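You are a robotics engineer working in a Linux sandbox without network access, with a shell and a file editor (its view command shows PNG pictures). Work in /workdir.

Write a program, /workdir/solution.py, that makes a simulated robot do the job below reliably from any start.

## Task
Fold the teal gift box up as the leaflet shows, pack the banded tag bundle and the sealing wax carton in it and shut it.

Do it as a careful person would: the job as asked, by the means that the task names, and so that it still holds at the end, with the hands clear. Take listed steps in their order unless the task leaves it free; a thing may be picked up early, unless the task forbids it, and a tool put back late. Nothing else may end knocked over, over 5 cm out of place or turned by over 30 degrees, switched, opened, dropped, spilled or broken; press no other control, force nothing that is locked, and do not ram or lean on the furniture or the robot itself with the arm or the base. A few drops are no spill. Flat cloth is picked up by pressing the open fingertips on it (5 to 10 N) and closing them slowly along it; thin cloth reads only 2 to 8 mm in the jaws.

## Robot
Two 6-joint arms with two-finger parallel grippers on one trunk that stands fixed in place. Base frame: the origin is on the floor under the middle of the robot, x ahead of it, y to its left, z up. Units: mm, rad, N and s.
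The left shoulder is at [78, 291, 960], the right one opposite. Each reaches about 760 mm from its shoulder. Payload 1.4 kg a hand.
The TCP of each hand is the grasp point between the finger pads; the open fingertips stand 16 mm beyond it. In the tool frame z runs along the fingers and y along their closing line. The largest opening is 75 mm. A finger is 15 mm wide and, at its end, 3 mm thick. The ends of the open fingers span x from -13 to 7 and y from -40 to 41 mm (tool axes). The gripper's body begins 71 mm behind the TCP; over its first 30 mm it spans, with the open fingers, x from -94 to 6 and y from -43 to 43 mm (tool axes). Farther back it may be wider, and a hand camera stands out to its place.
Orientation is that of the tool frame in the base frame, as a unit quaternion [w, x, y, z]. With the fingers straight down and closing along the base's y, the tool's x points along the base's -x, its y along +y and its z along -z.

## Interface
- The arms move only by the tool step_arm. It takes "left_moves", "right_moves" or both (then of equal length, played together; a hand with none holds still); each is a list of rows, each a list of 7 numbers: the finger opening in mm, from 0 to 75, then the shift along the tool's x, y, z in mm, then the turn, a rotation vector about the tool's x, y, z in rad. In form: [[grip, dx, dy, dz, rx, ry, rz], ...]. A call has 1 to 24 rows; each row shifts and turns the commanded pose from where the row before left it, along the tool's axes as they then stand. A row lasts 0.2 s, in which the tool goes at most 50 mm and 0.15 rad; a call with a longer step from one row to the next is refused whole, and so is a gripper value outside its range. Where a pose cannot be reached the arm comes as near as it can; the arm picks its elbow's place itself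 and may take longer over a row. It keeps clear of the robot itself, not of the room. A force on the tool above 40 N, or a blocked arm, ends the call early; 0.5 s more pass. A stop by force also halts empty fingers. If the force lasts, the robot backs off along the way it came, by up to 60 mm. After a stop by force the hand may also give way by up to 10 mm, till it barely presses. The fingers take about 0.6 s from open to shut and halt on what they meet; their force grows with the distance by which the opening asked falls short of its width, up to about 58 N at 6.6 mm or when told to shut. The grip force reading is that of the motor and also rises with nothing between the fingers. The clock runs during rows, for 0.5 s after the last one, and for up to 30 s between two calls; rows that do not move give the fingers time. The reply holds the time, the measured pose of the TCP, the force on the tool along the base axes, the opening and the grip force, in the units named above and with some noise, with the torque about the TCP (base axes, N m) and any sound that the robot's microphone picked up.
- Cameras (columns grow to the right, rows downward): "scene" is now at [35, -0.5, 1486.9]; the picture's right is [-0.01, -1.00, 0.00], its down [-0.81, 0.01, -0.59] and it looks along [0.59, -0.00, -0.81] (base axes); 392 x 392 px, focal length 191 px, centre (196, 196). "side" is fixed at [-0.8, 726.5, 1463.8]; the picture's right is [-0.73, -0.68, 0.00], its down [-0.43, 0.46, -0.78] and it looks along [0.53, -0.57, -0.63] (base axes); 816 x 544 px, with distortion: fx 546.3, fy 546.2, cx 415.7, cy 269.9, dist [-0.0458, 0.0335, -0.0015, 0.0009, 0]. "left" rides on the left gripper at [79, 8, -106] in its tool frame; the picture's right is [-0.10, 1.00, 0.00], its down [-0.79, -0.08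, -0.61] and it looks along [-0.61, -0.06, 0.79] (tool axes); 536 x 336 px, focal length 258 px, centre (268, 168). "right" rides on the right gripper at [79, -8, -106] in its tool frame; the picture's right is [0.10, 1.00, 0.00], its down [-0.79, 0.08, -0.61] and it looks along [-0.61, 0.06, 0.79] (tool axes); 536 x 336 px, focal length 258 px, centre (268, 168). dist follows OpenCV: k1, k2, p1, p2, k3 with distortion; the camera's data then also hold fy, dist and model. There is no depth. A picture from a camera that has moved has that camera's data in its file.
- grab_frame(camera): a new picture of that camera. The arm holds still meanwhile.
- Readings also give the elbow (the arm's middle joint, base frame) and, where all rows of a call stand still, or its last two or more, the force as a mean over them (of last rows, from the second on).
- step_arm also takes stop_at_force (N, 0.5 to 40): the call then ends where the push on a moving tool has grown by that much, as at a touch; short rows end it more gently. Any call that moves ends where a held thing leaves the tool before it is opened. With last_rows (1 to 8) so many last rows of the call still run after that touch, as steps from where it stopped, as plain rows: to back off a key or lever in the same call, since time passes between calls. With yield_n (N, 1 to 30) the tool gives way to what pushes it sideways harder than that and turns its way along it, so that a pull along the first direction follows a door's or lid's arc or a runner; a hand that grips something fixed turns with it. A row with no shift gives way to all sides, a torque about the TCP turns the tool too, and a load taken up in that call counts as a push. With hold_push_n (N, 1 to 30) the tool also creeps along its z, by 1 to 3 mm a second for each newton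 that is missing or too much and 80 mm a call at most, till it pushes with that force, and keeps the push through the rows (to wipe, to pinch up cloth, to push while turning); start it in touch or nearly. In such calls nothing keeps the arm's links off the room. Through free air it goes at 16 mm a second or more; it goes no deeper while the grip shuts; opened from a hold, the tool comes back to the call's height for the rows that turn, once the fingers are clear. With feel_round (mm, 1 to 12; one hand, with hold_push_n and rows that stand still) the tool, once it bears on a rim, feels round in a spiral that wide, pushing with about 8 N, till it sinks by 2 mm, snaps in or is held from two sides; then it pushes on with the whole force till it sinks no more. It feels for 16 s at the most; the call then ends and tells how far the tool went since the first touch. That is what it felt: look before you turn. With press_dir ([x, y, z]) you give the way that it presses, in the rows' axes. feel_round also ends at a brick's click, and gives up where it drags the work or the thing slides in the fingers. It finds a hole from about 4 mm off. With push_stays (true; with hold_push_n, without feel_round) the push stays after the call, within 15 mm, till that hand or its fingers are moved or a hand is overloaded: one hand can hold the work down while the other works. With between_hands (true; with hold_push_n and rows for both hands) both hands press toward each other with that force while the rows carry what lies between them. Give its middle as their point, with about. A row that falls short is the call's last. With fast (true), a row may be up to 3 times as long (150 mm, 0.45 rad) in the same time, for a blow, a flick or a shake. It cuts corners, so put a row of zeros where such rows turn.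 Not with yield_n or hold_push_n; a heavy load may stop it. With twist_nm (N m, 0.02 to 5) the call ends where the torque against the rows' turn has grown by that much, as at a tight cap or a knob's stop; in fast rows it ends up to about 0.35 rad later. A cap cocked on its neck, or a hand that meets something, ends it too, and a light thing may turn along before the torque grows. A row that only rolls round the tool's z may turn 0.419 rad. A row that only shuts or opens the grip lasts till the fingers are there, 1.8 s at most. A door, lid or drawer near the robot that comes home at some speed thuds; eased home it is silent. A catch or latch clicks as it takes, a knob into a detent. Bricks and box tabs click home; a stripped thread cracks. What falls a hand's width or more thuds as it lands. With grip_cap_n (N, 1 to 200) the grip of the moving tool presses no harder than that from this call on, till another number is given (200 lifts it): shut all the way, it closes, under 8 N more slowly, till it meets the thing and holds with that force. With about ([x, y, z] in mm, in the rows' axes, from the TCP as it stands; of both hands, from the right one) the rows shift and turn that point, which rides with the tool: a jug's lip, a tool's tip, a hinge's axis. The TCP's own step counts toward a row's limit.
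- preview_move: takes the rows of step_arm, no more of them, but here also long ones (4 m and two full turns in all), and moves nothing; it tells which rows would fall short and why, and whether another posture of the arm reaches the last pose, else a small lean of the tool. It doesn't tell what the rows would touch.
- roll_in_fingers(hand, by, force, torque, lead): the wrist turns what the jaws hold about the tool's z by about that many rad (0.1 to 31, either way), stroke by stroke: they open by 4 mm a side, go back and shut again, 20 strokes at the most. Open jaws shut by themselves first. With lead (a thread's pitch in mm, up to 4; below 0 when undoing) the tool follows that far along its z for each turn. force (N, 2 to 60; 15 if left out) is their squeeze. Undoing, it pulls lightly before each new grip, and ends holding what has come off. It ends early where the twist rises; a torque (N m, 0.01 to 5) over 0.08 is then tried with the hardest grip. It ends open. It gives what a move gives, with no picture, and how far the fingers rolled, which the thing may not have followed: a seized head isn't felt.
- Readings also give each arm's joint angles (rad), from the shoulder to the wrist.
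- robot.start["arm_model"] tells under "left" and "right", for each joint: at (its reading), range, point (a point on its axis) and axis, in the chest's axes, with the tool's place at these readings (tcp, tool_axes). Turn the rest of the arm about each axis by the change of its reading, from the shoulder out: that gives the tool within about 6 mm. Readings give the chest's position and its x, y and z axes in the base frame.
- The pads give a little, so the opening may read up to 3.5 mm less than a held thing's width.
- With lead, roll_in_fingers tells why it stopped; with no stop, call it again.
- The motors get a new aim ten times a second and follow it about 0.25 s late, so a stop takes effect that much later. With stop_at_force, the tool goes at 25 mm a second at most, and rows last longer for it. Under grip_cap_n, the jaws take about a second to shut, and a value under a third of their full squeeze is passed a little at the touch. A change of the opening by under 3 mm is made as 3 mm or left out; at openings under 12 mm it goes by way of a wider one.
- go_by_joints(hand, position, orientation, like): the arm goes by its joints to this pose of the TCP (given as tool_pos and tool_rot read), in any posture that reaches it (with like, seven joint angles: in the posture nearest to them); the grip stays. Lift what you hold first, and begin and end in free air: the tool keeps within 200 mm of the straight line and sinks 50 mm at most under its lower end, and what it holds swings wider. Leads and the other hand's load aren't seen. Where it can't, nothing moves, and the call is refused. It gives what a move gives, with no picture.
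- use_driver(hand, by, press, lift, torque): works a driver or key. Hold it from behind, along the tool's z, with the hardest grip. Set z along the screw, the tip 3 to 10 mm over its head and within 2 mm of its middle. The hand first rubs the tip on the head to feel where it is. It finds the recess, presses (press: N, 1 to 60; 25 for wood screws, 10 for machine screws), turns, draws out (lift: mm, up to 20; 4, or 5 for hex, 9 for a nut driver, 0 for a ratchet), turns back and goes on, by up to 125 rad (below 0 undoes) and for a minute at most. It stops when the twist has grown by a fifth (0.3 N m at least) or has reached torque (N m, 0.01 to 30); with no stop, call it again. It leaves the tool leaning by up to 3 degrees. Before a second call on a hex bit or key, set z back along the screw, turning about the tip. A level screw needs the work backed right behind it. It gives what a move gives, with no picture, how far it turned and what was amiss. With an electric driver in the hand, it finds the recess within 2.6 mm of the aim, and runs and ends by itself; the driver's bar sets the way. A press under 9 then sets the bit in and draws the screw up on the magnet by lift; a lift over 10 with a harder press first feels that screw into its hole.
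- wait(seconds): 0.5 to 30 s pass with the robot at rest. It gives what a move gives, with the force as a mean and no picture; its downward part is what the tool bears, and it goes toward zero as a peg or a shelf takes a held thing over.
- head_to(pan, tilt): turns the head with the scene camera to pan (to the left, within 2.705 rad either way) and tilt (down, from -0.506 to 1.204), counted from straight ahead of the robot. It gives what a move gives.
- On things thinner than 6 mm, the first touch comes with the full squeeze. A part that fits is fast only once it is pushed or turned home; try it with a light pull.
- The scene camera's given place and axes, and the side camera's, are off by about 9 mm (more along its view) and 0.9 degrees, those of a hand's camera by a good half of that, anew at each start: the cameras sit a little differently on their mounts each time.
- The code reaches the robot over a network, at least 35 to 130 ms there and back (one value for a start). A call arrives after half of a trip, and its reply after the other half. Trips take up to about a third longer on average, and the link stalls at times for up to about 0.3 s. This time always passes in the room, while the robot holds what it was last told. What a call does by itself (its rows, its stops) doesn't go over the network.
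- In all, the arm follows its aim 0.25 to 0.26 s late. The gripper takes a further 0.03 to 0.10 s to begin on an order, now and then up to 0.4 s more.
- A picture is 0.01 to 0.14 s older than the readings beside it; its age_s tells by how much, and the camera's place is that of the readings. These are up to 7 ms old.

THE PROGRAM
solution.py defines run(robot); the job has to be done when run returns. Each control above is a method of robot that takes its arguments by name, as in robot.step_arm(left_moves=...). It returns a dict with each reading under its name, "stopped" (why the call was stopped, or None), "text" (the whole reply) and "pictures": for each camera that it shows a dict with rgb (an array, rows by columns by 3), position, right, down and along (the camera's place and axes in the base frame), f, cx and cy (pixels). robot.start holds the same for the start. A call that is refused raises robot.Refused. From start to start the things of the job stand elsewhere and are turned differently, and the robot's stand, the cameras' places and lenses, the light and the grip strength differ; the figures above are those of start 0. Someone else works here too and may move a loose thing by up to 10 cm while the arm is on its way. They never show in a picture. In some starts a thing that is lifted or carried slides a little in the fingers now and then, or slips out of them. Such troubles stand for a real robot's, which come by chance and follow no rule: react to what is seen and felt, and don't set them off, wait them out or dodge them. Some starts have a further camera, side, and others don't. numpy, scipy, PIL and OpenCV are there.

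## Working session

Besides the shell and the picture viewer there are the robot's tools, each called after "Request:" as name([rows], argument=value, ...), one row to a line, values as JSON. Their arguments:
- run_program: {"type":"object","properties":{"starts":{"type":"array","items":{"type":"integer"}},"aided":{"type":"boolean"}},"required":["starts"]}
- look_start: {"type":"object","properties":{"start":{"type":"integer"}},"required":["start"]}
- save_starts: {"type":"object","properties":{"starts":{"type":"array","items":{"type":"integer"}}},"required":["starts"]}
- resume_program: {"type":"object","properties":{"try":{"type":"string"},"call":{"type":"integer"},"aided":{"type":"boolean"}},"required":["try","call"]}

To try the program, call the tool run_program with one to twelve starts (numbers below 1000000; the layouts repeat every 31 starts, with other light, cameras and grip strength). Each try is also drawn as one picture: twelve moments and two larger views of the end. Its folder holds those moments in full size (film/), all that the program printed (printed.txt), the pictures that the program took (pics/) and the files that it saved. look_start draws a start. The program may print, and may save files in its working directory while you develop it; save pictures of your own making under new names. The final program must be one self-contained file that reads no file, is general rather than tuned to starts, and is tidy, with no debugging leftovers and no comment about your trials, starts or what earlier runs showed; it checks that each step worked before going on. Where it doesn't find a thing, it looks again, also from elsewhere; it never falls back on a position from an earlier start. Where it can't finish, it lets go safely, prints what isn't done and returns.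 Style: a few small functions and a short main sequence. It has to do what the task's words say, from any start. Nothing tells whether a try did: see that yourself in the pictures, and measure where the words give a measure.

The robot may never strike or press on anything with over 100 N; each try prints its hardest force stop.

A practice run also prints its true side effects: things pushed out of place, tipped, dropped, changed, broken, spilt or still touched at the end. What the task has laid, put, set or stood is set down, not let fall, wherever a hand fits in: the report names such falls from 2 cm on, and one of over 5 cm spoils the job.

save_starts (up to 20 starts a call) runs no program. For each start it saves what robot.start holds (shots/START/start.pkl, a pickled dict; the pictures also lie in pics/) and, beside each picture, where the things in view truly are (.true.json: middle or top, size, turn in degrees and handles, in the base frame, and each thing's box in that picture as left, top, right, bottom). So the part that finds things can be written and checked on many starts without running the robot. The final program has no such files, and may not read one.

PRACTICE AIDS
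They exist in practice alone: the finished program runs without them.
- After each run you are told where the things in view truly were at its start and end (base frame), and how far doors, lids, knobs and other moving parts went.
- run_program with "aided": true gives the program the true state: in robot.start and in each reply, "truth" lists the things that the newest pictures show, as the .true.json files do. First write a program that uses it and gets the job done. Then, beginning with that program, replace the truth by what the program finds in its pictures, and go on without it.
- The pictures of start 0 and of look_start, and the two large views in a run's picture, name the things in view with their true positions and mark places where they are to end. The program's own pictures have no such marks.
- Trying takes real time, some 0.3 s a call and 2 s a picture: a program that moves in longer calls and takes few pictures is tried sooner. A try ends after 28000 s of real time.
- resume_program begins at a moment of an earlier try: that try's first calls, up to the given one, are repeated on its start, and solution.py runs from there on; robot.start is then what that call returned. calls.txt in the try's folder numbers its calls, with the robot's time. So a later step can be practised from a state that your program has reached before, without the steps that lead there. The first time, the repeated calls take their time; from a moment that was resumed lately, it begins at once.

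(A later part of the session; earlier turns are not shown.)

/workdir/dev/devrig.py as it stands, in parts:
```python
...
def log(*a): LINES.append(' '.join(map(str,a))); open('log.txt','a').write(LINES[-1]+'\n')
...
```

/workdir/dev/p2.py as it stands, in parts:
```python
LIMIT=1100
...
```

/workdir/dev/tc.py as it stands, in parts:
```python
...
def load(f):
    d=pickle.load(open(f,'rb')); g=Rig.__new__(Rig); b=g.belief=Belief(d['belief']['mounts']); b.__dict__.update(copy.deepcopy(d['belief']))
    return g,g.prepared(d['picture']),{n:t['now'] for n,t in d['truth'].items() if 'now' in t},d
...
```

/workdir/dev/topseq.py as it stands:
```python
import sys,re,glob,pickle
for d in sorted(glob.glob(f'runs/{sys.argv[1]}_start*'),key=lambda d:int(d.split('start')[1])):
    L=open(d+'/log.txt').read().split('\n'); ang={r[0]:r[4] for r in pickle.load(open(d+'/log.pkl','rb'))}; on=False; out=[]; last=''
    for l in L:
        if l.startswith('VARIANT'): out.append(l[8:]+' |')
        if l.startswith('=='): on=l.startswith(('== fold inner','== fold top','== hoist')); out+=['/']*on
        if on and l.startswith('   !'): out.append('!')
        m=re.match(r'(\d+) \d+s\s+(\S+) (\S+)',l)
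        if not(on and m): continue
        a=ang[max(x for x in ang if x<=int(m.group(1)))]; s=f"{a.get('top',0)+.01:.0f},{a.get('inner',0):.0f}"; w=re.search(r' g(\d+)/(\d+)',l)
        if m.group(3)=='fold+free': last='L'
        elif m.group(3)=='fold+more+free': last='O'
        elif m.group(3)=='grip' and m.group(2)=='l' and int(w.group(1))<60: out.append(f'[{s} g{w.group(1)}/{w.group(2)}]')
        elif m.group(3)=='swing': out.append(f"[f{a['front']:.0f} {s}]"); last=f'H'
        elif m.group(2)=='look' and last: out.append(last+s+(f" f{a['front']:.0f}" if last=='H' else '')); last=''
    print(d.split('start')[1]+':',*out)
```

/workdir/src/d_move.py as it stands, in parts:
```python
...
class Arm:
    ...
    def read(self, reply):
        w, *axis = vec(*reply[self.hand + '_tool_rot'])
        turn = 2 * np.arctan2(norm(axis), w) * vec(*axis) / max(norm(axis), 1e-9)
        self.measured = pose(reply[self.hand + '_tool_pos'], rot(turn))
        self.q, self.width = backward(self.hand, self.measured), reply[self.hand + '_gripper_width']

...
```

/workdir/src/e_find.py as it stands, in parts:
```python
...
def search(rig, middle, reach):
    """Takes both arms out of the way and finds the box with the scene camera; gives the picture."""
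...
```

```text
truly, at the start (base frame, mm): teal gift box middle [465.0, 165.0, 751.0], turned 24.0 degrees; banded tag bundle middle [377.0, -291.0, 764.0], turned -4.0 degrees; teal gift box inside top [464.0, 166.0, 753.0], turned 24.0 degrees; sealing wax carton middle [390.0, -192.0, 764.0], turned -11.0 degrees; teal gift box lid flap middle [334.0, 459.0, 751.0], turned to -0.0 degrees (shut 90.0, open 0.0); teal gift box left lid wing middle [275.0, 324.0, 751.0], turned to 0.0 degrees (shut 90.0, open 0.0); small order board middle [384.0, -242.0, 753.0], turned -7.0 degrees; teal gift box lid middle [376.0, 365.0, 751.0], turned to 0.0 degrees (shut 90.0, open 0.0); teal gift box left front ear middle [401.0, 14.0, 751.0], turned to -0.0 degrees (shut 90.0, open 0.0); teal gift box right lid wing middle [475.0, 413.0, 751.0], turned to 0.0 degrees (shut 90.0, open 0.0); teal gift box left side middle [356.0, 116.0, 751.0], turned to 0.0 degrees (shut 90.0, open 0.0); teal gift box left back ear middle [310.0, 219.0, 751.0], turned to 0.0 degrees (shut 90.0, open 0.0); teal gift box back wall middle [419.0, 268.0, 751.0], turned to -0.0 degrees (shut 90.0, open 0.0); teal gift box inner wall middle [534.0, 10.0, 751.0], turned to 0.0 degrees (shut 90.0, open 0.0); teal gift box wall top middle [522.0, 36.0, 751.0], turned to -0.0 degrees (shut 90.0, open 0.0); teal gift box front wall middle [511.0, 62.0, 751.0], turned to -0.0 degrees (shut 90.0, open 0.0)
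truly, at the end (base frame, mm): teal gift box middle [445.0, 107.0, 764.0], turned 7.0 degrees; banded tag bundle middle [377.0, -291.0, 764.0], turned -4.0 degrees; teal gift box inside top [444.0, 109.0, 766.0], turned 7.0 degrees; sealing wax carton middle [390.0, -192.0, 764.0], turned -11.0 degrees; teal gift box inner wall middle [449.0, 39.0, 814.0], turned to 107.5 degrees (shut 90.0, open 0.0); teal gift box wall top middle [451.0, 17.0, 824.0], turned to 17.4 degrees (shut 90.0, open 0.0); teal gift box front wall middle [453.0, 18.0, 795.0], turned to 81.7 degrees (shut 90.0, open 0.0); teal gift box left back ear middle [368.0, 186.0, 778.0], turned to 83.9 degrees (shut 90.0, open 0.0); teal gift box left side middle [350.0, 97.0, 782.0], turned to 91.9 degrees (shut 90.0, open 0.0); teal gift box left front ear middle [389.0, 17.0, 788.0], turned to 89.4 degrees (shut 90.0, open 0.0); teal gift box right front ear middle [517.0, 33.0, 801.0], turned to 88.8 degrees (shut 90.0, open 0.0); teal gift box back wall middle [431.0, 218.0, 759.0], turned to 3.5 degrees (shut 90.0, open 0.0); teal gift box right side middle [536.0, 119.0, 798.0], turned to 88.0 degrees (shut 90.0, open 0.0); teal gift box right back ear middle [499.0, 208.0, 791.0], turned to 71.7 degrees (shut 90.0, open 0.0); teal gift box left lid wing middle [310.0, 314.0, 753.0], turned to 2.5 degrees (shut 90.0, open 0.0); teal gift box lid middle [418.0, 324.0, 761.0], turned to 1.2 degrees (shut 90.0, open 0.0)
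truly, parts that move: teal gift box lid flap turns from 90 (shut) to 0 (open) degrees: -0 at the start, -0 to 0.6 on the way, 0.6 at the end; teal gift box left lid wing turns from 90 (shut) to 0 (open) degrees: 0 at the start, 0 to 2.5 on the way, 2.5 at the end; teal gift box lid turns from 90 (shut) to 0 (open) degrees: 0 at the start, -0.2 to 3 on the way, 1.2 at the end; teal gift box left front ear turns from 90 (shut) to 0 (open) degrees: -0 at the start, -11.5 to 145 on the way, 89.4 at the end; teal gift box right lid wing turns from 90 (shut) to 0 (open) degrees: 0 at the start, 0 to 3.7 on the way, 1.3 at the end; teal gift box left side turns from 90 (shut) to 0 (open) degrees: 0 at the start, 0 to 140.1 on the way, 91.9 at the end; teal gift box left back ear turns from 90 (shut) to 0 (open) degrees: 0 at the start, -11.5 to 157.8 on the way, 83.9 at the end; teal gift box back wall turns from 90 (shut) to 0 (open) degrees: -0 at the start, -0.2 to 5 on the way, 3.5 at the end
rm(**{h + '_moves': r[i:i + 24] for h, r in rows.items()}, **options))
              ~~~~~~~~~~~~~~~~~~~^^^^^^^^^^^^^^^^^^^^^^^^^^^^^^^^^^^^^^^^^^^^^^^^^^^^^^^^^^^^^^^^^^^
  File "solution.py", line 2177, in call
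    if s.t>LIMIT: raise TimeoutError
                  ^^^^^^^^^^^^^^^^^^
TimeoutError

real 4825 sim 1100

start 10: the program ran to its end; ended at 1101 s after 517 calls; force stops 1, the hardest at 40 N; side effects: gift box right side is still touched; picture: runs/061_start10/film.png
truly, at the start (base frame, mm): teal gift box middle [367.0, 62.0, 751.0], turned -22.0 degrees; banded tag bundle middle [513.0, -303.0, 764.0], turned -11.0 degrees; teal gift box inside top [368.0, 63.0, 753.0], turned -22.0 degrees; sealing wax carton middle [537.0, -206.0, 764.0], turned -18.0 degrees; teal gift box left side middle [256.0, 106.0, 751.0], turned to 0.0 degrees (shut 90.0, open 0.0); teal gift box left front ear middle [215.0, 2.0, 751.0], turned to -0.0 degrees (shut 90.0, open 0.0); teal gift box front wall middle [326.0, -42.0, 751.0], turned to -0.0 degrees (shut 90.0, open 0.0); teal gift box wall top middle [315.0, -69.0, 751.0], turned to -0.0 degrees (shut 90.0, open 0.0); teal gift box inner wall middle [304.0, -96.0, 751.0], turned to -0.0 degrees (shut 90.0, open 0.0); teal gift box left back ear middle [298.0, 210.0, 751.0], turned to 0.0 degrees (shut 90.0, open 0.0); teal gift box back wall middle [409.0, 166.0, 751.0], turned to -0.0 degrees (shut 90.0, open 0.0); small order board middle [525.0, -254.0, 753.0], turned -14.0 degrees; teal gift box right side middle [478.0, 17.0, 751.0], turned to 0.0 degrees (shut 90.0, open 0.0); teal gift box right front ear middle [437.0, -87.0, 751.0], turned to -0.0 degrees (shut 90.0, open 0.0); teal gift box right back ear middle [520.0, 121.0, 751.0], turned to 0.0 degrees (shut 90.0, open 0.0); teal gift box left lid wing middle [349.0, 309.0, 751.0], turned to 0.0 degrees (shut 90.0, open 0.0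)
truly, at the end (base frame, mm): teal gift box middle [346.0, 138.0, 751.0], turned -13.0 degrees; banded tag bundle middle [513.0, -303.0, 764.0], turned -11.0 degrees; teal gift box inside top [347.0, 140.0, 753.0], turned -13.0 degrees; sealing wax carton middle [537.0, -206.0, 764.0], turned -18.0 degrees; teal gift box inner wall middle [325.0, 42.0, 810.0], turned to 71.1 degrees (shut 90.0, open 0.0); teal gift box wall top middle [320.0, 21.0, 794.0], turned to 28.4 degrees (shut 90.0, open 0.0); teal gift box front wall middle [324.0, 38.0, 771.0], turned to 50.7 degrees (shut 90.0, open 0.0); teal gift box right side middle [438.0, 117.0, 777.0], turned to 89.7 degrees (shut 90.0, open 0.0); teal gift box right back ear middle [430.0, 207.0, 777.0], turned to 85.2 degrees (shut 90.0, open 0.0); teal gift box left front ear middle [258.0, 67.0, 782.0], turned to 79.0 degrees (shut 90.0, open 0.0); teal gift box right front ear middle [391.0, 41.0, 777.0], turned to 87.0 degrees (shut 90.0, open 0.0); teal gift box back wall middle [371.0, 247.0, 751.0], turned to 0.0 degrees (shut 90.0, open 0.0); teal gift box left side middle [250.0, 160.0, 777.0], turned to 79.6 degrees (shut 90.0, open 0.0); teal gift box left back ear middle [297.0, 236.0, 782.0], turned to 86.6 degrees (shut 90.0, open 0.0); teal gift box right lid wing middle [502.0, 331.0, 752.0], turned to 1.0 degrees (shut 90.0, open 0.0); teal gift box lid middle [395.0, 352.0, 752.0], turned to -0.0 degrees (shut 90.0, open 0.0)
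truly, parts that move: teal gift box left side turns from 90 (shut) to 0 (open) degrees: 0 at the start, 0 to 137.6 on the way, 79.6 at the end; teal gift box left front ear turns from 90 (shut) to 0 (open) degrees: -0 at the start, -6.2 to 140.9 on the way, 79 at the end; teal gift box front wall turns from 90 (shut) to 0 (open) degrees: -0 at the start, -0.1 to 91.2 on the way, 50.7 at the end; teal gift box wall top turns from 90 (shut) to 0 (open) degrees: -0 at the start, -0 to 59.3 on the way, 28.4 at the end; teal gift box inner wall turns from 90 (shut) to 0 (open) degrees: -0 at the start, -0 to 121.5 on the way, 71.1 at the end; teal gift box left back ear turns from 90 (shut) to 0 (open) degrees: 0 at the start, -6.2 to 158.9 on the way, 86.6 at the end; teal gift box back wall turns from 90 (shut) to 0 (open) degrees: -0 at the start, -0.2 to 2.7 on the way, 0 at the end; teal gift box right side turns from 90 (shut) to 0 (open) degrees: 0 at the start, 0 to 138.2 on the way, 89.7 at the end
rm(**{h + '_moves': r[i:i + 24] for h, r in rows.items()}, **options))
              ~~~~~~~~~~~~~~~~~~~^^^^^^^^^^^^^^^^^^^^^^^^^^^^^^^^^^^^^^^^^^^^^^^^^^^^^^^^^^^^^^^^^^^
  File "solution.py", line 2177, in call
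    if s.t>LIMIT: raise TimeoutError
                  ^^^^^^^^^^^^^^^^^^
TimeoutError

real 4627 sim 1101

start 11: the program ran to its end; ended at 302 s after 151 calls; force stops 0; side effects: none; picture: runs/061_start11/film.png
truly, at the start (base frame, mm): teal gift box middle [498.0, 227.0, 751.0], turned -1.0 degrees; banded tag bundle middle [496.0, -69.0, 764.0], turned 165.0 degrees; teal gift box inside top [498.0, 229.0, 753.0], turned -1.0 degrees; sealing wax carton middle [464.0, -164.0, 764.0], turned 158.0 degrees; teal gift box left side middle [379.0, 230.0, 751.0], turned to 0.0 degrees (shut 90.0, open 0.0); teal gift box left front ear middle [376.0, 117.0, 751.0], turned to -0.0 degrees (shut 90.0, open 0.0); teal gift box left back ear middle [381.0, 341.0, 751.0], turned to 0.0 degrees (shut 90.0, open 0.0); teal gift box front wall middle [496.0, 115.0, 751.0], turned to -0.0 degrees (shut 90.0, open 0.0); teal gift box back wall middle [501.0, 339.0, 751.0], turned to -0.0 degrees (shut 90.0, open 0.0); teal gift box wall top middle [495.0, 86.0, 751.0], turned to -0.0 degrees (shut 90.0, open 0.0); teal gift box inner wall middle [494.0, 57.0, 751.0], turned to -0.0 degrees (shut 90.0, open 0.0); teal gift box left lid wing middle [394.0, 452.0, 751.0], turned to 0.0 degrees (shut 90.0, open 0.0); teal gift box lid middle [503.0, 446.0, 751.0], turned to 0.0 degrees (shut 90.0, open 0.0); teal gift box right side middle [618.0, 224.0, 751.0], turned to 0.0 degrees (shut 90.0, open 0.0); teal gift box right front ear middle [615.0, 112.0, 751.0], turned to -0.0 degrees (shut 90.0, open 0.0); teal gift box right back ear middle [620.0, 336.0, 751.0], turned to 0.0 degrees (shut 90.0, open 0.0)
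truly, at the end (base frame, mm): teal gift box middle [502.0, 244.0, 752.0], turned -1.0 degrees; banded tag bundle middle [496.0, -69.0, 764.0], turned 165.0 degrees; teal gift box inside top [502.0, 246.0, 753.0], turned -1.0 degrees; sealing wax carton middle [464.0, -164.0, 764.0], turned 158.0 degrees; teal gift box left lid wing middle [398.0, 469.0, 752.0], turned to 0.0 degrees (shut 90.0, open 0.0); teal gift box left back ear middle [388.0, 359.0, 764.0], turned to 0.0 degrees (shut 90.0, open 0.0); teal gift box lid middle [507.0, 463.0, 751.0], turned to 0.0 degrees (shut 90.0, open 0.0); teal gift box lid flap middle [509.0, 566.0, 752.0], turned to 0.0 degrees (shut 90.0, open 0.0); teal gift box left side middle [386.0, 247.0, 764.0], turned to 29.1 degrees (shut 90.0, open 0.0); teal gift box back wall middle [504.0, 356.0, 752.0], turned to -0.0 degrees (shut 90.0, open 0.0); teal gift box right lid wing middle [616.0, 464.0, 752.0], turned to 0.0 degrees (shut 90.0, open 0.0); teal gift box left front ear middle [383.0, 134.0, 764.0], turned to -0.1 degrees (shut 90.0, open 0.0); teal gift box right back ear middle [624.0, 353.0, 752.0], turned to 0.0 degrees (shut 90.0, open 0.0); small order board middle [480.0, -116.0, 753.0], turned 162.0 degrees
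truly, parts that move: teal gift box left side turns from 90 (shut) to 0 (open) degrees: 0 at the start, 0 to 31.9 on the way, 29.1 at the end; teal gift box left front ear turns from 90 (shut) to 0 (open) degrees: -0 at the start, -0.1 to -0 on the way, -0.1 at the end; teal gift box left back ear turns from 90 (shut) to 0 (open) degrees: 0 at the start, 0 to 0 on the way, 0 at the end; teal gift box front wall turns from 90 (shut) to 0 (open) degrees: -0 at the start, -0.1 to 0.5 on the way, 0.2 at the end; teal gift box back wall turns from 90 (shut) to 0 (open) degrees: -0 at the start, -0 to 0.2 on the way, -0 at the end; teal gift box wall top turns from 90 (shut) to 0 (open) degrees: -0 at the start, -0 to 1.2 on the way, 0.2 at the end; teal gift box inner wall turns from 90 (shut) to 0 (open) degrees: -0 at the start, -0 to 31.3 on the way, 28.5 at the end; teal gift box left lid wing turns from 90 (shut) to 0 (open) degrees: 0 at the start, 0 to 0 on the way, 0 at the end
TROUBLE the near crease does not stay folded
real 903 sim 302

start 12: the program ran to its end; ended at 1101 s after 534 calls; force stops 1, the hardest at 40 N; side effects: none; picture: runs/061_start12/film.png
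truly, at the start (base frame, mm): teal gift box middle [427.0, 179.0, 751.0], turned 8.0 degrees; banded tag bundle middle [447.0, -126.0, 764.0], turned 102.0 degrees; teal gift box inside top [426.0, 181.0, 753.0], turned 8.0 degrees; sealing wax carton middle [348.0, -142.0, 764.0], turned 95.0 degrees; teal gift box left side middle [308.0, 161.0, 751.0], turned to 0.0 degrees (shut 90.0, open 0.0); teal gift box left front ear middle [325.0, 50.0, 751.0], turned to -0.0 degrees (shut 90.0, open 0.0); teal gift box left back ear middle [292.0, 272.0, 751.0], turned to 0.0 degrees (shut 90.0, open 0.0); teal gift box front wall middle [443.0, 68.0, 751.0], turned to -0.0 degrees (shut 90.0, open 0.0); teal gift box back wall middle [410.0, 290.0, 751.0], turned to 0.0 degrees (shut 90.0, open 0.0); teal gift box wall top middle [447.0, 39.0, 751.0], turned to -0.0 degrees (shut 90.0, open 0.0); teal gift box inner wall middle [452.0, 11.0, 751.0], turned to 0.0 degrees (shut 90.0, open 0.0); teal gift box left lid wing middle [286.0, 383.0, 751.0], turned to 0.0 degrees (shut 90.0, open 0.0); teal gift box right side middle [545.0, 196.0, 751.0], turned to 0.0 degrees (shut 90.0, open 0.0); teal gift box lid middle [395.0, 396.0, 751.0], turned to 0.0 degrees (shut 90.0, open 0.0); teal gift box right front ear middle [561.0, 85.0, 751.0], turned to -0.0 degrees (shut 90.0, open 0.0); teal gift box right back ear middle [529.0, 307.0, 751.0], turned to 0.0 degrees (shut 90.0, open 0.0)
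truly, at the end (base frame, mm): teal gift box middle [358.0, 46.0, 751.0], turned -13.0 degrees; banded tag bundle middle [370.0, 77.0, 761.0], turned -15.0 degrees; teal gift box inside top [359.0, 47.0, 753.0], turned -13.0 degrees; sealing wax carton middle [357.0, 12.0, 761.0], turned -12.0 degrees; teal gift box lid flap middle [423.0, 333.0, 832.0], turned to 67.5 degrees (shut 90.0, open 0.0); teal gift box lid middle [406.0, 254.0, 789.0], turned to -0.8 degrees (shut 90.0, open 0.0); teal gift box left lid wing middle [318.0, 272.0, 809.0], turned to 91.4 degrees (shut 90.0, open 0.0); teal gift box right lid wing middle [491.0, 233.0, 809.0], turned to 93.2 degrees (shut 90.0, open 0.0); teal gift box back wall middle [383.0, 154.0, 759.0], turned to 16.9 degrees (shut 90.0, open 0.0); teal gift box left back ear middle [313.0, 143.0, 777.0], turned to 86.7 degrees (shut 90.0, open 0.0); teal gift box right back ear middle [441.0, 112.0, 777.0], turned to 90.3 degrees (shut 90.0, open 0.0); teal gift box left side middle [266.0, 67.0, 777.0], turned to 89.3 degrees (shut 90.0, open 0.0); teal gift box right side middle [450.0, 25.0, 777.0], turned to 89.2 degrees (shut 90.0, open 0.0); leaflet middle [759.0, 169.0, 883.0], turned -90.0 degrees; teal gift box wall top middle [340.0, -36.0, 803.0], turned to 80.8 degrees (shut 90.0, open 0.0); teal gift box front wall middle [339.0, -39.0, 777.0], turned to 89.5 degrees (shut 90.0, open 0.0)
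truly, parts that move: teal gift box left side turns from 90 (shut) to 0 (open) degrees: 0 at the start, 0 to 140.4 on the way, 89.3 at the end; teal gift box left front ear turns from 90 (shut) to 0 (open) degrees: -0 at the start, -12 to 141.1 on the way, 89.6 at the end; teal gift box left back ear turns from 90 (shut) to 0 (open) degrees: 0 at the start, -12 to 156.8 on the way, 86.7 at the end; teal gift box front wall turns from 90 (shut) to 0 (open) degrees: -0 at the start, -0 to 91.2 on the way, 89.5 at the end; teal gift box back wall turns from 90 (shut) to 0 (open) degrees: 0 at the start, -0.8 to 51.1 on the way, 16.9 at the end; teal gift box wall top turns from 90 (shut) to 0 (open) degrees: -0 at the start, -0 to 80.9 on the way, 80.8 at the end; teal gift box inner wall turns from 90 (shut) to 0 (open) degrees: 0 at the start, 0 to 108.8 on the way, 98.3 at the end; teal gift box left lid wing turns from 90 (shut) to 0 (open) degrees: 0 at the start, 0 to 162.7 on the way, 91.4 at the end
rm(**{h + '_moves': r[i:i + 24] for h, r in rows.items()}, **options))
              ~~~~~~~~~~~~~~~~~~~^^^^^^^^^^^^^^^^^^^^^^^^^^^^^^^^^^^^^^^^^^^^^^^^^^^^^^^^^^^^^^^^^^^
  File "solution.py", line 2177, in call
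    if s.t>LIMIT: raise TimeoutError
                  ^^^^^^^^^^^^^^^^^^
TimeoutError

real 4405 sim 1101

start 17: the program ran to its end; ended at 1067 s after 548 calls; force stops 1, the hardest at 40 N; side effects: none; picture: runs/061_start17/film.png
truly, at the start (base frame, mm): teal gift box middle [442.0, 141.0, 751.0], turned -17.0 degrees; banded tag bundle middle [632.0, -139.0, 764.0], turned 120.0 degrees; teal gift box inside top [443.0, 143.0, 753.0], turned -17.0 degrees; sealing wax carton middle [543.0, -184.0, 764.0], turned 113.0 degrees; teal gift box left side middle [328.0, 177.0, 751.0], turned to 0.0 degrees (shut 90.0, open 0.0); teal gift box left front ear middle [295.0, 70.0, 751.0], turned to -0.0 degrees (shut 90.0, open 0.0); teal gift box left back ear middle [362.0, 284.0, 751.0], turned to 0.0 degrees (shut 90.0, open 0.0); teal gift box front wall middle [409.0, 34.0, 751.0], turned to -0.0 degrees (shut 90.0, open 0.0); teal gift box wall top middle [400.0, 7.0, 751.0], turned to -0.0 degrees (shut 90.0, open 0.0); teal gift box back wall middle [476.0, 249.0, 751.0], turned to -0.0 degrees (shut 90.0, open 0.0); teal gift box inner wall middle [392.0, -20.0, 751.0], turned to -0.0 degrees (shut 90.0, open 0.0); teal gift box left lid wing middle [405.0, 387.0, 751.0], turned to 0.0 degrees (shut 90.0, open 0.0); teal gift box right side middle [557.0, 106.0, 751.0], turned to 0.0 degrees (shut 90.0, open 0.0); teal gift box right front ear middle [523.0, -2.0, 751.0], turned to -0.0 degrees (shut 90.0, open 0.0); teal gift box lid middle [508.0, 351.0, 751.0], turned to 0.0 degrees (shut 90.0, open 0.0); teal gift box right back ear middle [590.0, 212.0, 751.0], turned to 0.0 degrees (shut 90.0, open 0.0)
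truly, at the end (base frame, mm): teal gift box middle [421.0, 99.0, 752.0], turned 16.0 degrees; banded tag bundle middle [632.0, -139.0, 764.0], turned 120.0 degrees; teal gift box inside top [421.0, 101.0, 753.0], turned 16.0 degrees; sealing wax carton middle [543.0, -184.0, 764.0], turned 113.0 degrees; teal gift box lid flap middle [333.0, 408.0, 752.0], turned to 0.4 degrees (shut 90.0, open 0.0); teal gift box left lid wing middle [255.0, 283.0, 752.0], turned to 0.9 degrees (shut 90.0, open 0.0); teal gift box lid middle [361.0, 310.0, 752.0], turned to -0.1 degrees (shut 90.0, open 0.0); teal gift box right lid wing middle [465.0, 343.0, 752.0], turned to 1.3 degrees (shut 90.0, open 0.0); teal gift box back wall middle [391.0, 207.0, 752.0], turned to 0.0 degrees (shut 90.0, open 0.0); teal gift box left back ear middle [331.0, 162.0, 781.0], turned to 85.3 degrees (shut 90.0, open 0.0); teal gift box right back ear middle [465.0, 200.0, 781.0], turned to 86.6 degrees (shut 90.0, open 0.0)
truly, parts that move: teal gift box left side turns from 90 (shut) to 0 (open) degrees: 0 at the start, 0 to 139.8 on the way, 87.4 at the end; teal gift box left front ear turns from 90 (shut) to 0 (open) degrees: -0 at the start, -10.8 to 142.5 on the way, 88.8 at the end; teal gift box left back ear turns from 90 (shut) to 0 (open) degrees: 0 at the start, -10.8 to 160.2 on the way, 85.3 at the end; teal gift box front wall turns from 90 (shut) to 0 (open) degrees: -0 at the start, -0.1 to 92.9 on the way, 81.9 at the end; teal gift box wall top turns from 90 (shut) to 0 (open) degrees: -0 at the start, -0 to 72.2 on the way, 28.8 at the end; teal gift box back wall turns from 90 (shut) to 0 (open) degrees: -0 at the start, -0.8 to 6.9 on the way, 0 at the end; teal gift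 box inner wall turns from 90 (shut) to 0 (open) degrees: -0 at the start, -0 to 120.6 on the way, 96.1 at the end; teal gift box left lid wing turns from 90 (shut) to 0 (open) degrees: 0 at the start, 0 to 0.9 on the way, 0.9 at the end
TROUBLE the inner wall does not lock
real 4754 sim 1067

start 21: the program ran to its end; ended at 1101 s after 559 calls; force stops 1, the hardest at 40 N; side effects: none; picture: runs/061_start21/film.png
truly, at the start (base frame, mm): teal gift box middle [504.0, 113.0, 751.0], turned 2.0 degrees; banded tag bundle middle [595.0, -272.0, 764.0], turned 107.0 degrees; teal gift box inside top [504.0, 115.0, 753.0], turned 2.0 degrees; sealing wax carton middle [498.0, -297.0, 764.0], turned 100.0 degrees; teal gift box left lid wing middle [386.0, 331.0, 751.0], turned to 0.0 degrees (shut 90.0, open 0.0); teal gift box lid flap middle [492.0, 434.0, 751.0], turned to -0.0 degrees (shut 90.0, open 0.0); teal gift box lid middle [496.0, 332.0, 751.0], turned to 0.0 degrees (shut 90.0, open 0.0); teal gift box left back ear middle [380.0, 220.0, 751.0], turned to 0.0 degrees (shut 90.0, open 0.0); teal gift box back wall middle [500.0, 225.0, 751.0], turned to 0.0 degrees (shut 90.0, open 0.0); teal gift box right lid wing middle [605.0, 340.0, 751.0], turned to 0.0 degrees (shut 90.0, open 0.0); teal gift box left side middle [385.0, 108.0, 751.0], turned to 0.0 degrees (shut 90.0, open 0.0); small order board middle [546.0, -285.0, 753.0], turned 104.0 degrees
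truly, at the end (base frame, mm): teal gift box middle [449.0, 21.0, 752.0], turned 13.0 degrees; banded tag bundle middle [595.0, -272.0, 764.0], turned 107.0 degrees; teal gift box inside top [449.0, 23.0, 753.0], turned 13.0 degrees; sealing wax carton middle [498.0, -297.0, 764.0], turned 100.0 degrees; teal gift box lid flap middle [378.0, 335.0, 752.0], turned to 1.0 degrees (shut 90.0, open 0.0); small order board middle [546.0, -285.0, 753.0], turned 104.0 degrees; teal gift box left lid wing middle [293.0, 214.0, 752.0], turned to 1.3 degrees (shut 90.0, open 0.0); teal gift box lid middle [401.0, 235.0, 751.0], turned to 0.0 degrees (shut 90.0, open 0.0); teal gift box right lid wing middle [507.0, 263.0, 752.0], turned to 1.4 degrees (shut 90.0, open 0.0); teal gift box left front ear middle [401.0, -80.0, 781.0], turned to 80.2 degrees (shut 90.0, open 0.0); teal gift box wall top middle [475.0, -95.0, 795.0], turned to 29.1 degrees (shut 90.0, open 0.0)
truly, parts that move: teal gift box left lid wing turns from 90 (shut) to 0 (open) degrees: 0 at the start, 0 to 2.7 on the way, 1.3 at the end; teal gift box lid flap turns from 90 (shut) to 0 (open) degrees: -0 at the start, -0 to 1 on the way, 1 at the end; teal gift box lid turns from 90 (shut) to 0 (open) degrees: 0 at the start, -1.8 to 2.8 on the way, 0 at the end; teal gift box left back ear turns from 90 (shut) to 0 (open) degrees: 0 at the start, -10.4 to 159.6 on the way, 74.2 at the end; teal gift box back wall turns from 90 (shut) to 0 (open) degrees: 0 at the start, -3.3 to 4.5 on the way, -0 at the end; teal gift box right lid wing turns from 90 (shut) to 0 (open) degrees: 0 at the start, 0 to 3.1 on the way, 1.4 at the end; teal gift box left side turns from 90 (shut) to 0 (open) degrees: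 0 at the start, -0.1 to 139.6 on the way, 81.1 at the end; teal gift box left front ear turns from 90 (shut) to 0 (open) degrees: -0 at the start, -10.4 to 139.2 on the way, 80.2 at the end
TROUBLE the inner wall does not lock
real 4778 sim 1101

start 23: the program ran to its end; ended at 439 s after 219 calls; force stops 0; side effects: none; picture: runs/061_start23/film.png
truly, at the start (base frame, mm): teal gift box middle [534.0, 102.0, 751.0], turned 20.0 degrees; banded tag bundle middle [604.0, -312.0, 764.0], turned 14.0 degrees; teal gift box inside top [534.0, 104.0, 753.0], turned 20.0 degrees; sealing wax carton middle [585.0, -214.0, 764.0], turned 7.0 degrees; teal gift box lid flap middle [424.0, 405.0, 751.0], turned to 0.0 degrees (shut 90.0, open 0.0); teal gift box left lid wing middle [355.0, 274.0, 751.0], turned to 0.0 degrees (shut 90.0, open 0.0); teal gift box lid middle [459.0, 308.0, 751.0], turned to 0.0 degrees (shut 90.0, open 0.0); teal gift box left back ear middle [384.0, 167.0, 751.0], turned to 0.0 degrees (shut 90.0, open 0.0); teal gift box right lid wing middle [561.0, 349.0, 751.0], turned to 0.0 degrees (shut 90.0, open 0.0); teal gift box back wall middle [496.0, 208.0, 751.0], turned to -0.0 degrees (shut 90.0, open 0.0); teal gift box right back ear middle [608.0, 248.0, 751.0], turned to 0.0 degrees (shut 90.0, open 0.0)
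truly, at the end (base frame, mm): teal gift box middle [426.0, 251.0, 752.0], turned -129.0 degrees; banded tag bundle middle [604.0, -312.0, 764.0], turned 14.0 degrees; teal gift box inside top [427.0, 250.0, 753.0], turned -129.0 degrees; sealing wax carton middle [585.0, -214.0, 764.0], turned 7.0 degrees; teal gift box inner wall middle [297.0, 356.0, 765.0], turned to 28.7 degrees (shut 90.0, open 0.0); teal gift box left front ear middle [401.0, 398.0, 777.0], turned to 0.4 degrees (shut 90.0, open 0.0); teal gift box wall top middle [317.0, 340.0, 752.0], turned to 2.3 degrees (shut 90.0, open 0.0); teal gift box front wall middle [339.0, 322.0, 752.0], turned to -0.1 degrees (shut 90.0, open 0.0); teal gift box right front ear middle [313.0, 252.0, 782.0], turned to 79.0 degrees (shut 90.0, open 0.0); teal gift box left side middle [488.0, 327.0, 777.0], turned to 80.6 degrees (shut 90.0, open 0.0); small order board middle [595.0, -263.0, 753.0], turned 11.0 degrees; teal gift box right side middle [364.0, 174.0, 777.0], turned to 78.7 degrees (shut 90.0, open 0.0)
truly, parts that move: teal gift box lid flap turns from 90 (shut) to 0 (open) degrees: 0 at the start, 0 to 0 on the way, 0 at the end; teal gift box left lid wing turns from 90 (shut) to 0 (open) degrees: 0 at the start, 0 to 0 on the way, 0 at the end; teal gift box lid turns from 90 (shut) to 0 (open) degrees: 0 at the start, -0.1 to 0.2 on the way, 0 at the end; teal gift box left back ear turns from 90 (shut) to 0 (open) degrees: 0 at the start, -13 to 0.9 on the way, 0.9 at the end; teal gift box right lid wing turns from 90 (shut) to 0 (open) degrees: 0 at the start, 0 to 0.1 on the way, 0.1 at the end; teal gift box back wall turns from 90 (shut) to 0 (open) degrees: -0 at the start, -0.3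 to 0.2 on the way, 0 at the end; teal gift box right back ear turns from 90 (shut) to 0 (open) degrees: 0 at the start, -11.5 to 0.6 on the way, 0.6 at the end; teal gift box left front ear turns from 90 (shut) to 0 (open) degrees: -0 at the start, -13 to 0.4 on the way, 0.4 at the end
TROUBLE the right arm cannot get through
real 1522 sim 439

start 27: the program ran to its end; ended at 341 s after 182 calls; force stops 1, the hardest at 40 N; side effects: none; picture: runs/061_start27/film.png
truly, at the start (base frame, mm): teal gift box middle [520.0, 132.0, 751.0], turned 34.0 degrees; banded tag bundle middle [654.0, -155.0, 764.0], turned 100.0 degrees; teal gift box inside top [519.0, 133.0, 753.0], turned 34.0 degrees; sealing wax carton middle [554.0, -168.0, 764.0], turned 93.0 degrees; teal gift box lid flap middle [340.0, 399.0, 751.0], turned to 0.0 degrees (shut 90.0, open 0.0); teal gift box lid middle [398.0, 314.0, 751.0], turned to -0.0 degrees (shut 90.0, open 0.0); teal gift box left lid wing middle [305.0, 255.0, 751.0], turned to 0.0 degrees (shut 90.0, open 0.0); teal gift box right lid wing middle [487.0, 378.0, 751.0], turned to 0.0 degrees (shut 90.0, open 0.0); teal gift box back wall middle [458.0, 225.0, 751.0], turned to -0.0 degrees (shut 90.0, open 0.0); teal gift box left back ear middle [359.0, 158.0, 751.0], turned to 0.0 degrees (shut 90.0, open 0.0); teal gift box right back ear middle [557.0, 292.0, 751.0], turned to 0.0 degrees (shut 90.0, open 0.0)
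truly, at the end (base frame, mm): teal gift box middle [489.0, 326.0, 752.0], turned 22.0 degrees; banded tag bundle middle [654.0, -155.0, 764.0], turned 100.0 degrees; teal gift box inside top [488.0, 327.0, 753.0], turned 22.0 degrees; sealing wax carton middle [554.0, -168.0, 764.0], turned 93.0 degrees; teal gift box left lid wing middle [303.0, 490.0, 752.0], turned to 0.0 degrees (shut 90.0, open 0.0); teal gift box left back ear middle [350.0, 390.0, 775.0], turned to 0.0 degrees (shut 90.0, open 0.0); teal gift box lid flap middle [367.0, 623.0, 752.0], turned to 0.0 degrees (shut 90.0, open 0.0); teal gift box lid middle [406.0, 529.0, 752.0], turned to -0.0 degrees (shut 90.0, open 0.0); teal gift box back wall middle [446.0, 429.0, 752.0], turned to 0.0 degrees (shut 90.0, open 0.0); teal gift box left side middle [392.0, 286.0, 775.0], turned to 66.0 degrees (shut 90.0, open 0.0); teal gift box right lid wing middle [506.0, 573.0, 752.0], turned to 0.0 degrees (shut 90.0, open 0.0); teal gift box right back ear middle [557.0, 474.0, 752.0], turned to 0.1 degrees (shut 90.0, open 0.0); teal gift box left front ear middle [435.0, 182.0, 775.0], turned to -0.0 degrees (shut 90.0, open 0.0); teal gift box right side middle [600.0, 371.0, 752.0], turned to 0.0 degrees (shut 90.0, open 0.0)
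truly, parts that move: teal gift box lid flap turns from 90 (shut) to 0 (open) degrees: 0 at the start, 0 to 0 on the way, 0 at the end; teal gift box lid turns from 90 (shut) to 0 (open) degrees: -0 at the start, -0 to -0 on the way, -0 at the end; teal gift box left lid wing turns from 90 (shut) to 0 (open) degrees: 0 at the start, 0 to 0 on the way, 0 at the end; teal gift box right lid wing turns from 90 (shut) to 0 (open) degrees: 0 at the start, 0 to 0 on the way, 0 at the end; teal gift box back wall turns from 90 (shut) to 0 (open) degrees: -0 at the start, -0 to -0 on the way, 0 at the end; teal gift box left back ear turns from 90 (shut) to 0 (open) degrees: 0 at the start, 0 to 0 on the way, 0 at the end; teal gift box right back ear turns from 90 (shut) to 0 (open) degrees: 0 at the start, 0 to 0.1 on the way, 0.1 at the end; teal gift box left front ear turns from 90 (shut) to 0 (open) degrees: -0 at the start, -0 to -0 on the way, -0 at the end
TROUBLE the near crease does not stay folded
real 1001 sim 341

start 30: the program ran to its end; ended at 1068 s after 552 calls; force stops 1, the hardest at 40 N; side effects: none; picture: runs/061_start30/film.png
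truly, at the start (base frame, mm): teal gift box middle [395.0, 179.0, 751.0], turned 14.0 degrees; banded tag bundle middle [471.0, -174.0, 764.0], turned -37.0 degrees; teal gift box inside top [395.0, 180.0, 753.0], turned 14.0 degrees; sealing wax carton middle [536.0, -98.0, 764.0], turned -44.0 degrees; teal gift box left side middle [279.0, 149.0, 751.0], turned to 0.0 degrees (shut 90.0, open 0.0); teal gift box left front ear middle [307.0, 40.0, 751.0], turned to -0.0 degrees (shut 90.0, open 0.0); teal gift box left back ear middle [252.0, 258.0, 751.0], turned to 0.0 degrees (shut 90.0, open 0.0); teal gift box front wall middle [422.0, 70.0, 751.0], turned to -0.0 degrees (shut 90.0, open 0.0); teal gift box wall top middle [430.0, 42.0, 751.0], turned to -0.0 degrees (shut 90.0, open 0.0); teal gift box back wall middle [368.0, 287.0, 751.0], turned to -0.0 degrees (shut 90.0, open 0.0); teal gift box inner wall middle [436.0, 14.0, 751.0], turned to -0.0 degrees (shut 90.0, open 0.0); teal gift box right side middle [511.0, 208.0, 751.0], turned to 0.0 degrees (shut 90.0, open 0.0); teal gift box right front ear middle [538.0, 99.0, 751.0], turned to -0.0 degrees (shut 90.0, open 0.0); teal gift box left lid wing middle [235.0, 368.0, 751.0], turned to 0.0 degrees (shut 90.0, open 0.0); teal gift box right back ear middle [484.0, 316.0, 751.0], turned to 0.0 degrees (shut 90.0, open 0.0); teal gift box lid middle [342.0, 391.0, 751.0], turned to 0.0 degrees (shut 90.0, open 0.0)
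truly, at the end (base frame, mm): teal gift box middle [436.0, 116.0, 752.0], turned -8.0 degrees; banded tag bundle middle [468.0, -174.0, 764.0], turned -37.0 degrees; teal gift box inside top [437.0, 118.0, 753.0], turned -8.0 degrees; sealing wax carton middle [536.0, -98.0, 764.0], turned -44.0 degrees; teal gift box left lid wing middle [358.0, 351.0, 752.0], turned to 1.3 degrees (shut 90.0, open 0.0); teal gift box lid flap middle [480.0, 435.0, 752.0], turned to 0.2 degrees (shut 90.0, open 0.0); teal gift box lid middle [466.0, 333.0, 752.0], turned to -0.0 degrees (shut 90.0, open 0.0); teal gift box left back ear middle [379.0, 210.0, 781.0], turned to 84.9 degrees (shut 90.0, open 0.0); teal gift box back wall middle [452.0, 227.0, 752.0], turned to 0.0 degrees (shut 90.0, open 0.0); teal gift box right lid wing middle [575.0, 322.0, 752.0], turned to 1.4 degrees (shut 90.0, open 0.0); teal gift box left side middle [340.0, 129.0, 777.0], turned to 81.5 degrees (shut 90.0, open 0.0); small order board middle [503.0, -136.0, 753.0], turned -40.0 degrees
truly, parts that move: teal gift box left side turns from 90 (shut) to 0 (open) degrees: 0 at the start, 0 to 139.7 on the way, 81.5 at the end; teal gift box left front ear turns from 90 (shut) to 0 (open) degrees: -0 at the start, -10.5 to 144.7 on the way, 88.8 at the end; teal gift box left back ear turns from 90 (shut) to 0 (open) degrees: 0 at the start, -10.5 to 159.4 on the way, 84.9 at the end; teal gift box front wall turns from 90 (shut) to 0 (open) degrees: -0 at the start, -0.1 to 91.3 on the way, 81.7 at the end; teal gift box wall top turns from 90 (shut) to 0 (open) degrees: -0 at the start, -1.1 to 58.9 on the way, 21.5 at the end; teal gift box back wall turns from 90 (shut) to 0 (open) degrees: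 -0 at the start, -0.6 to 3.3 on the way, 0 at the end; teal gift box inner wall turns from 90 (shut) to 0 (open) degrees: -0 at the start, -0 to 127.7 on the way, 102.8 at the end; teal gift box right side turns from 90 (shut) to 0 (open) degrees: 0 at the start, 0 to 139.2 on the way, 87.5 at the end
TROUBLE the inner wall does not lock
real 4573 sim 1068
```

```bash
cd /workdir
python3 dev/topseq.py 061 | cut -c1-330
```

```text
1: / [0,-0 g55/8] L1,16 L2,31
6: / [0,-0 g52/15] L1,16 L1,31 [6,52 g56/3] L1,38 / [9,77 g30/1] ! L22,40 [32,55 g36/0] L34,40 [40,47 g36/0] L35,40 [41,47 g36/0] L42,40 / [42,40 g2/33] [f37 29,18] H35,33 f16 / [f43 24,15] H33,30 f20
7: / [0,0 g52/13] L1,14 L1,24 L0,30 [0,36 g57/6] L0,31 / [13,72 g34/1] L41,37 [53,42 g38/7] L49,37 / [49,37 g2/35] [f40 29,14] H37,27 f18
8: / [0,-0 g53/15] L1,17 L2,30 L1,30 / [0,37 g50/11] [-0,37 g42/18] [-0,36 g42/17] ! L1,57 [7,86 g36/4] L3,70 [4,82 g37/0] L2,72 [5,86 g35/1] L2,74 [5,85 g35/0] L3,74 / [f38 1,44] H1,66 f16
10: / [0,-0 g54/15] L2,14 L2,28 L1,28 [1,32 g55/9] L1,28 / [11,59 g42/2] [11,80 g25/1] L15,48 [21,68 g36/0] L16,51 [22,68 g36/2] L17,52 [23,69 g36/3] L17,53 [22,67 g37/0] L17,53 [22,67 g36/0] L17,54 [23,68 g35/2] L17,54 [25,69 g36/7] L18,54 [21,66 g37/0] L18,55 [22,67 g37/0] L18,55 [21,66 g37/0] L18,55 / [f40 14,29] H15,47 f18
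11: / [0,0 g52/9] L1,16 L1,28 [0,31 g55/9] L0,28 [0,31 g59/10] L0,29 L1,29
12: / [0,0 g52/8] L1,15 L1,30 [6,49 g57/4] L1,37 / [11,79 g30/1] L23,42 [33,59 g36/3] L33,42 [42,51 g37/3] L42,43 / [42,43 g2/35] [f43 23,16] H32,30 f19
17: / [0,-0 g53/9] L1,16 L1,31 [0,38 g55/6] L1,32 / [9,62 g39/1] [9,76 g27/0] L17,47 [23,65 g36/0] L29,47 [33,55 g36/0] L37,47 / [f39 24,19] H28,35 f18
21: / [0,0 g50/15] L-0,17 L1,28 [0,32 g55/9] L1,29 L1,30 / [11,65 g40/2] [8,85 g26/4] L14,54 [18,70 g37/0] L14,54 [19,73 g36/3] L22,54 [25,63 g35/0] L29,54 / [f42 19,21] H23,40 f19
23: / [0,-0 g54/13] L3,14 L3,29 [2,34 g58/8] L2,30
27: / [0,0 g51/12] L0,16 L1,28 [0,31 g54/6] L0,28 [0,31 g55/7] L0,28 [0,31 g55/9] L0,29
30: / [0,-0 g53/14] L1,15 L1,29 [0,34 g59/8] L0,30 L0,30 / ! [5,44 g39/1] [2,62 g26/0] L1,56 [8,85 g38/9] L2,62 [2,62 g2/33] [7,88 g38/11] L1,72 [5,88 g38/7] L2,72 [6,88 g38/8] L2,72 [5,88 g35/2] L2,72 [5,89 g37/9] L2,73 / [f44 1,37] H1,62 f20
```

```bash
cd /workdir && cat > dev/foldseq.py <<'EOF'
import sys,re,glob,pickle
for d in sorted(glob.glob(f'runs/{sys.argv[1]}_start*'),key=lambda d:int(d.split('start')[1])):
    L=open(d+'/log.txt').read().split('\n'); ang={r[0]:r[4] for r in pickle.load(open(d+'/log.pkl','rb'))}; name=None; out=[]; last=''; opt=''
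    for l in L:
        if l.startswith('=='):
            name=l[8:] if l.startswith('== fold ') and l[8:] not in('top','inner') else None
            if name: out.append('/'+name.replace(' ','_'))
        if not name: continue
        if l.startswith('   !'): out.append('!')
        if 'SHIFT' in l: out.append('>')
        if '> view_move' in l: out.append('v')
        m=re.search(r'> fold_move l al(\S+) pi(\S+) fl(\S+) le(\S+)',l)
        if m: opt=(f'p{m.group(2)}' if m.group(2)!='0' else '')+(f'l{m.group(4)}' if m.group(4)!='0' else '')
        m=re.match(r'(\d+) \d+s\s+(\S+) (\S+)',l)
        if not m: continue
        a=ang[max(x for x in ang if x<=int(m.group(1)))]; w=re.search(r' g(\d+)/(\d+)',l)
        if m.group(3)=='fold+free': last='L'
        elif m.group(3)=='fold+more+free': last='O'
        elif m.group(2)=='look' and last: out.append(f"{last}{a.get(name,0):.0f}"+(f'({opt})' if opt else '')); last=''
    print(d.split('start')[1]+':',*out)
EOF
python3 dev/foldseq.py 061 | cut -c1-420
```

```text
1: /near L14(l15) L22(l15) > L26(l15) L29(l15) > L31(p-10l8) L31(l15) ! L31(l15) ! L29(l15) L31(l15) L31(l15) L31(l15) L31(l15) L31(p-10l15) L31(p-10l15)
6: /far L21 L35 ! L42 > O68 O80 /near > L24 L38 ! O39 ! O39 O59 O76 /far >
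7: /far L13 L22 L27 > L31 L52 O72 O80 /near > L20 L28 L35 L58 O76 O80 /far O82 > /flap L28 L48 O58 /far_wing L5 L23 L33 L50 O82 O94 v /near_wing L28 L47 O84 O97 /far_wing /flap O59 /far_wing /near_wing /far_wing
8: /far L10 L24 L30 L38 O56 > > > O76 O81 /near > L24 L36 L53 O75 O81 /far >
10: /far L11 L26 L30 L38 O62 O77 O81 /near > L17 L29 ! L29 L38 O61 O75 O80 /far >
11: /near L14(l15) L22(l15) L26(l15) L29(l15) L29(l15) L29(p10l15) > L29(l15) L29(l15) L29(l15) L29(l15) > L29(l15) L29(l15) L29(l15) > L29(l15)
12: /far ! L12 L26 L34 L60 O77 O81 /near > L24 L36 L61 O77 O82 /far > /flap L29 L35 L50 O62 /far_wing L8 L34 L39 O69 O94(p10) v /near_wing > L7(l8) L29(l8) L30(l8) L32(l8) L34(l8) L36(l8) L58(l8) O92 /far_wing /flap O67 /far_wing /near_wing /far_wing
17: /near > > L19(l8) L30(l8) ! L30(l15) > L31(l8) L33(l8) L36(l8) > L55(l8) O76 /far L20 L33 L54 O77 O82 /near O81 >
21: /far L7 L24 L32 > L51 O75 O80 /near > L22 ! L35 L57(l8) O75 O81 /far >
23: /near > L26(l8) L35(l8) L50(l15) > > O76(p-20) > O82 /far L21 L35 L59 O76 O81 /near
27: /near > L13(l15) L20(l15) L24(l15) L26(l15) L28(l15) L29(p10l15) L29(p10l15) L30(p10l15) L30(p10l15) > L31(l15) > L32(l15) L45(p10l15) > ! O45 O66
30: /far L18 L28 ! L38 O57 O73 O80 /near > L24 L36 L60 O76 O81 /far >
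```

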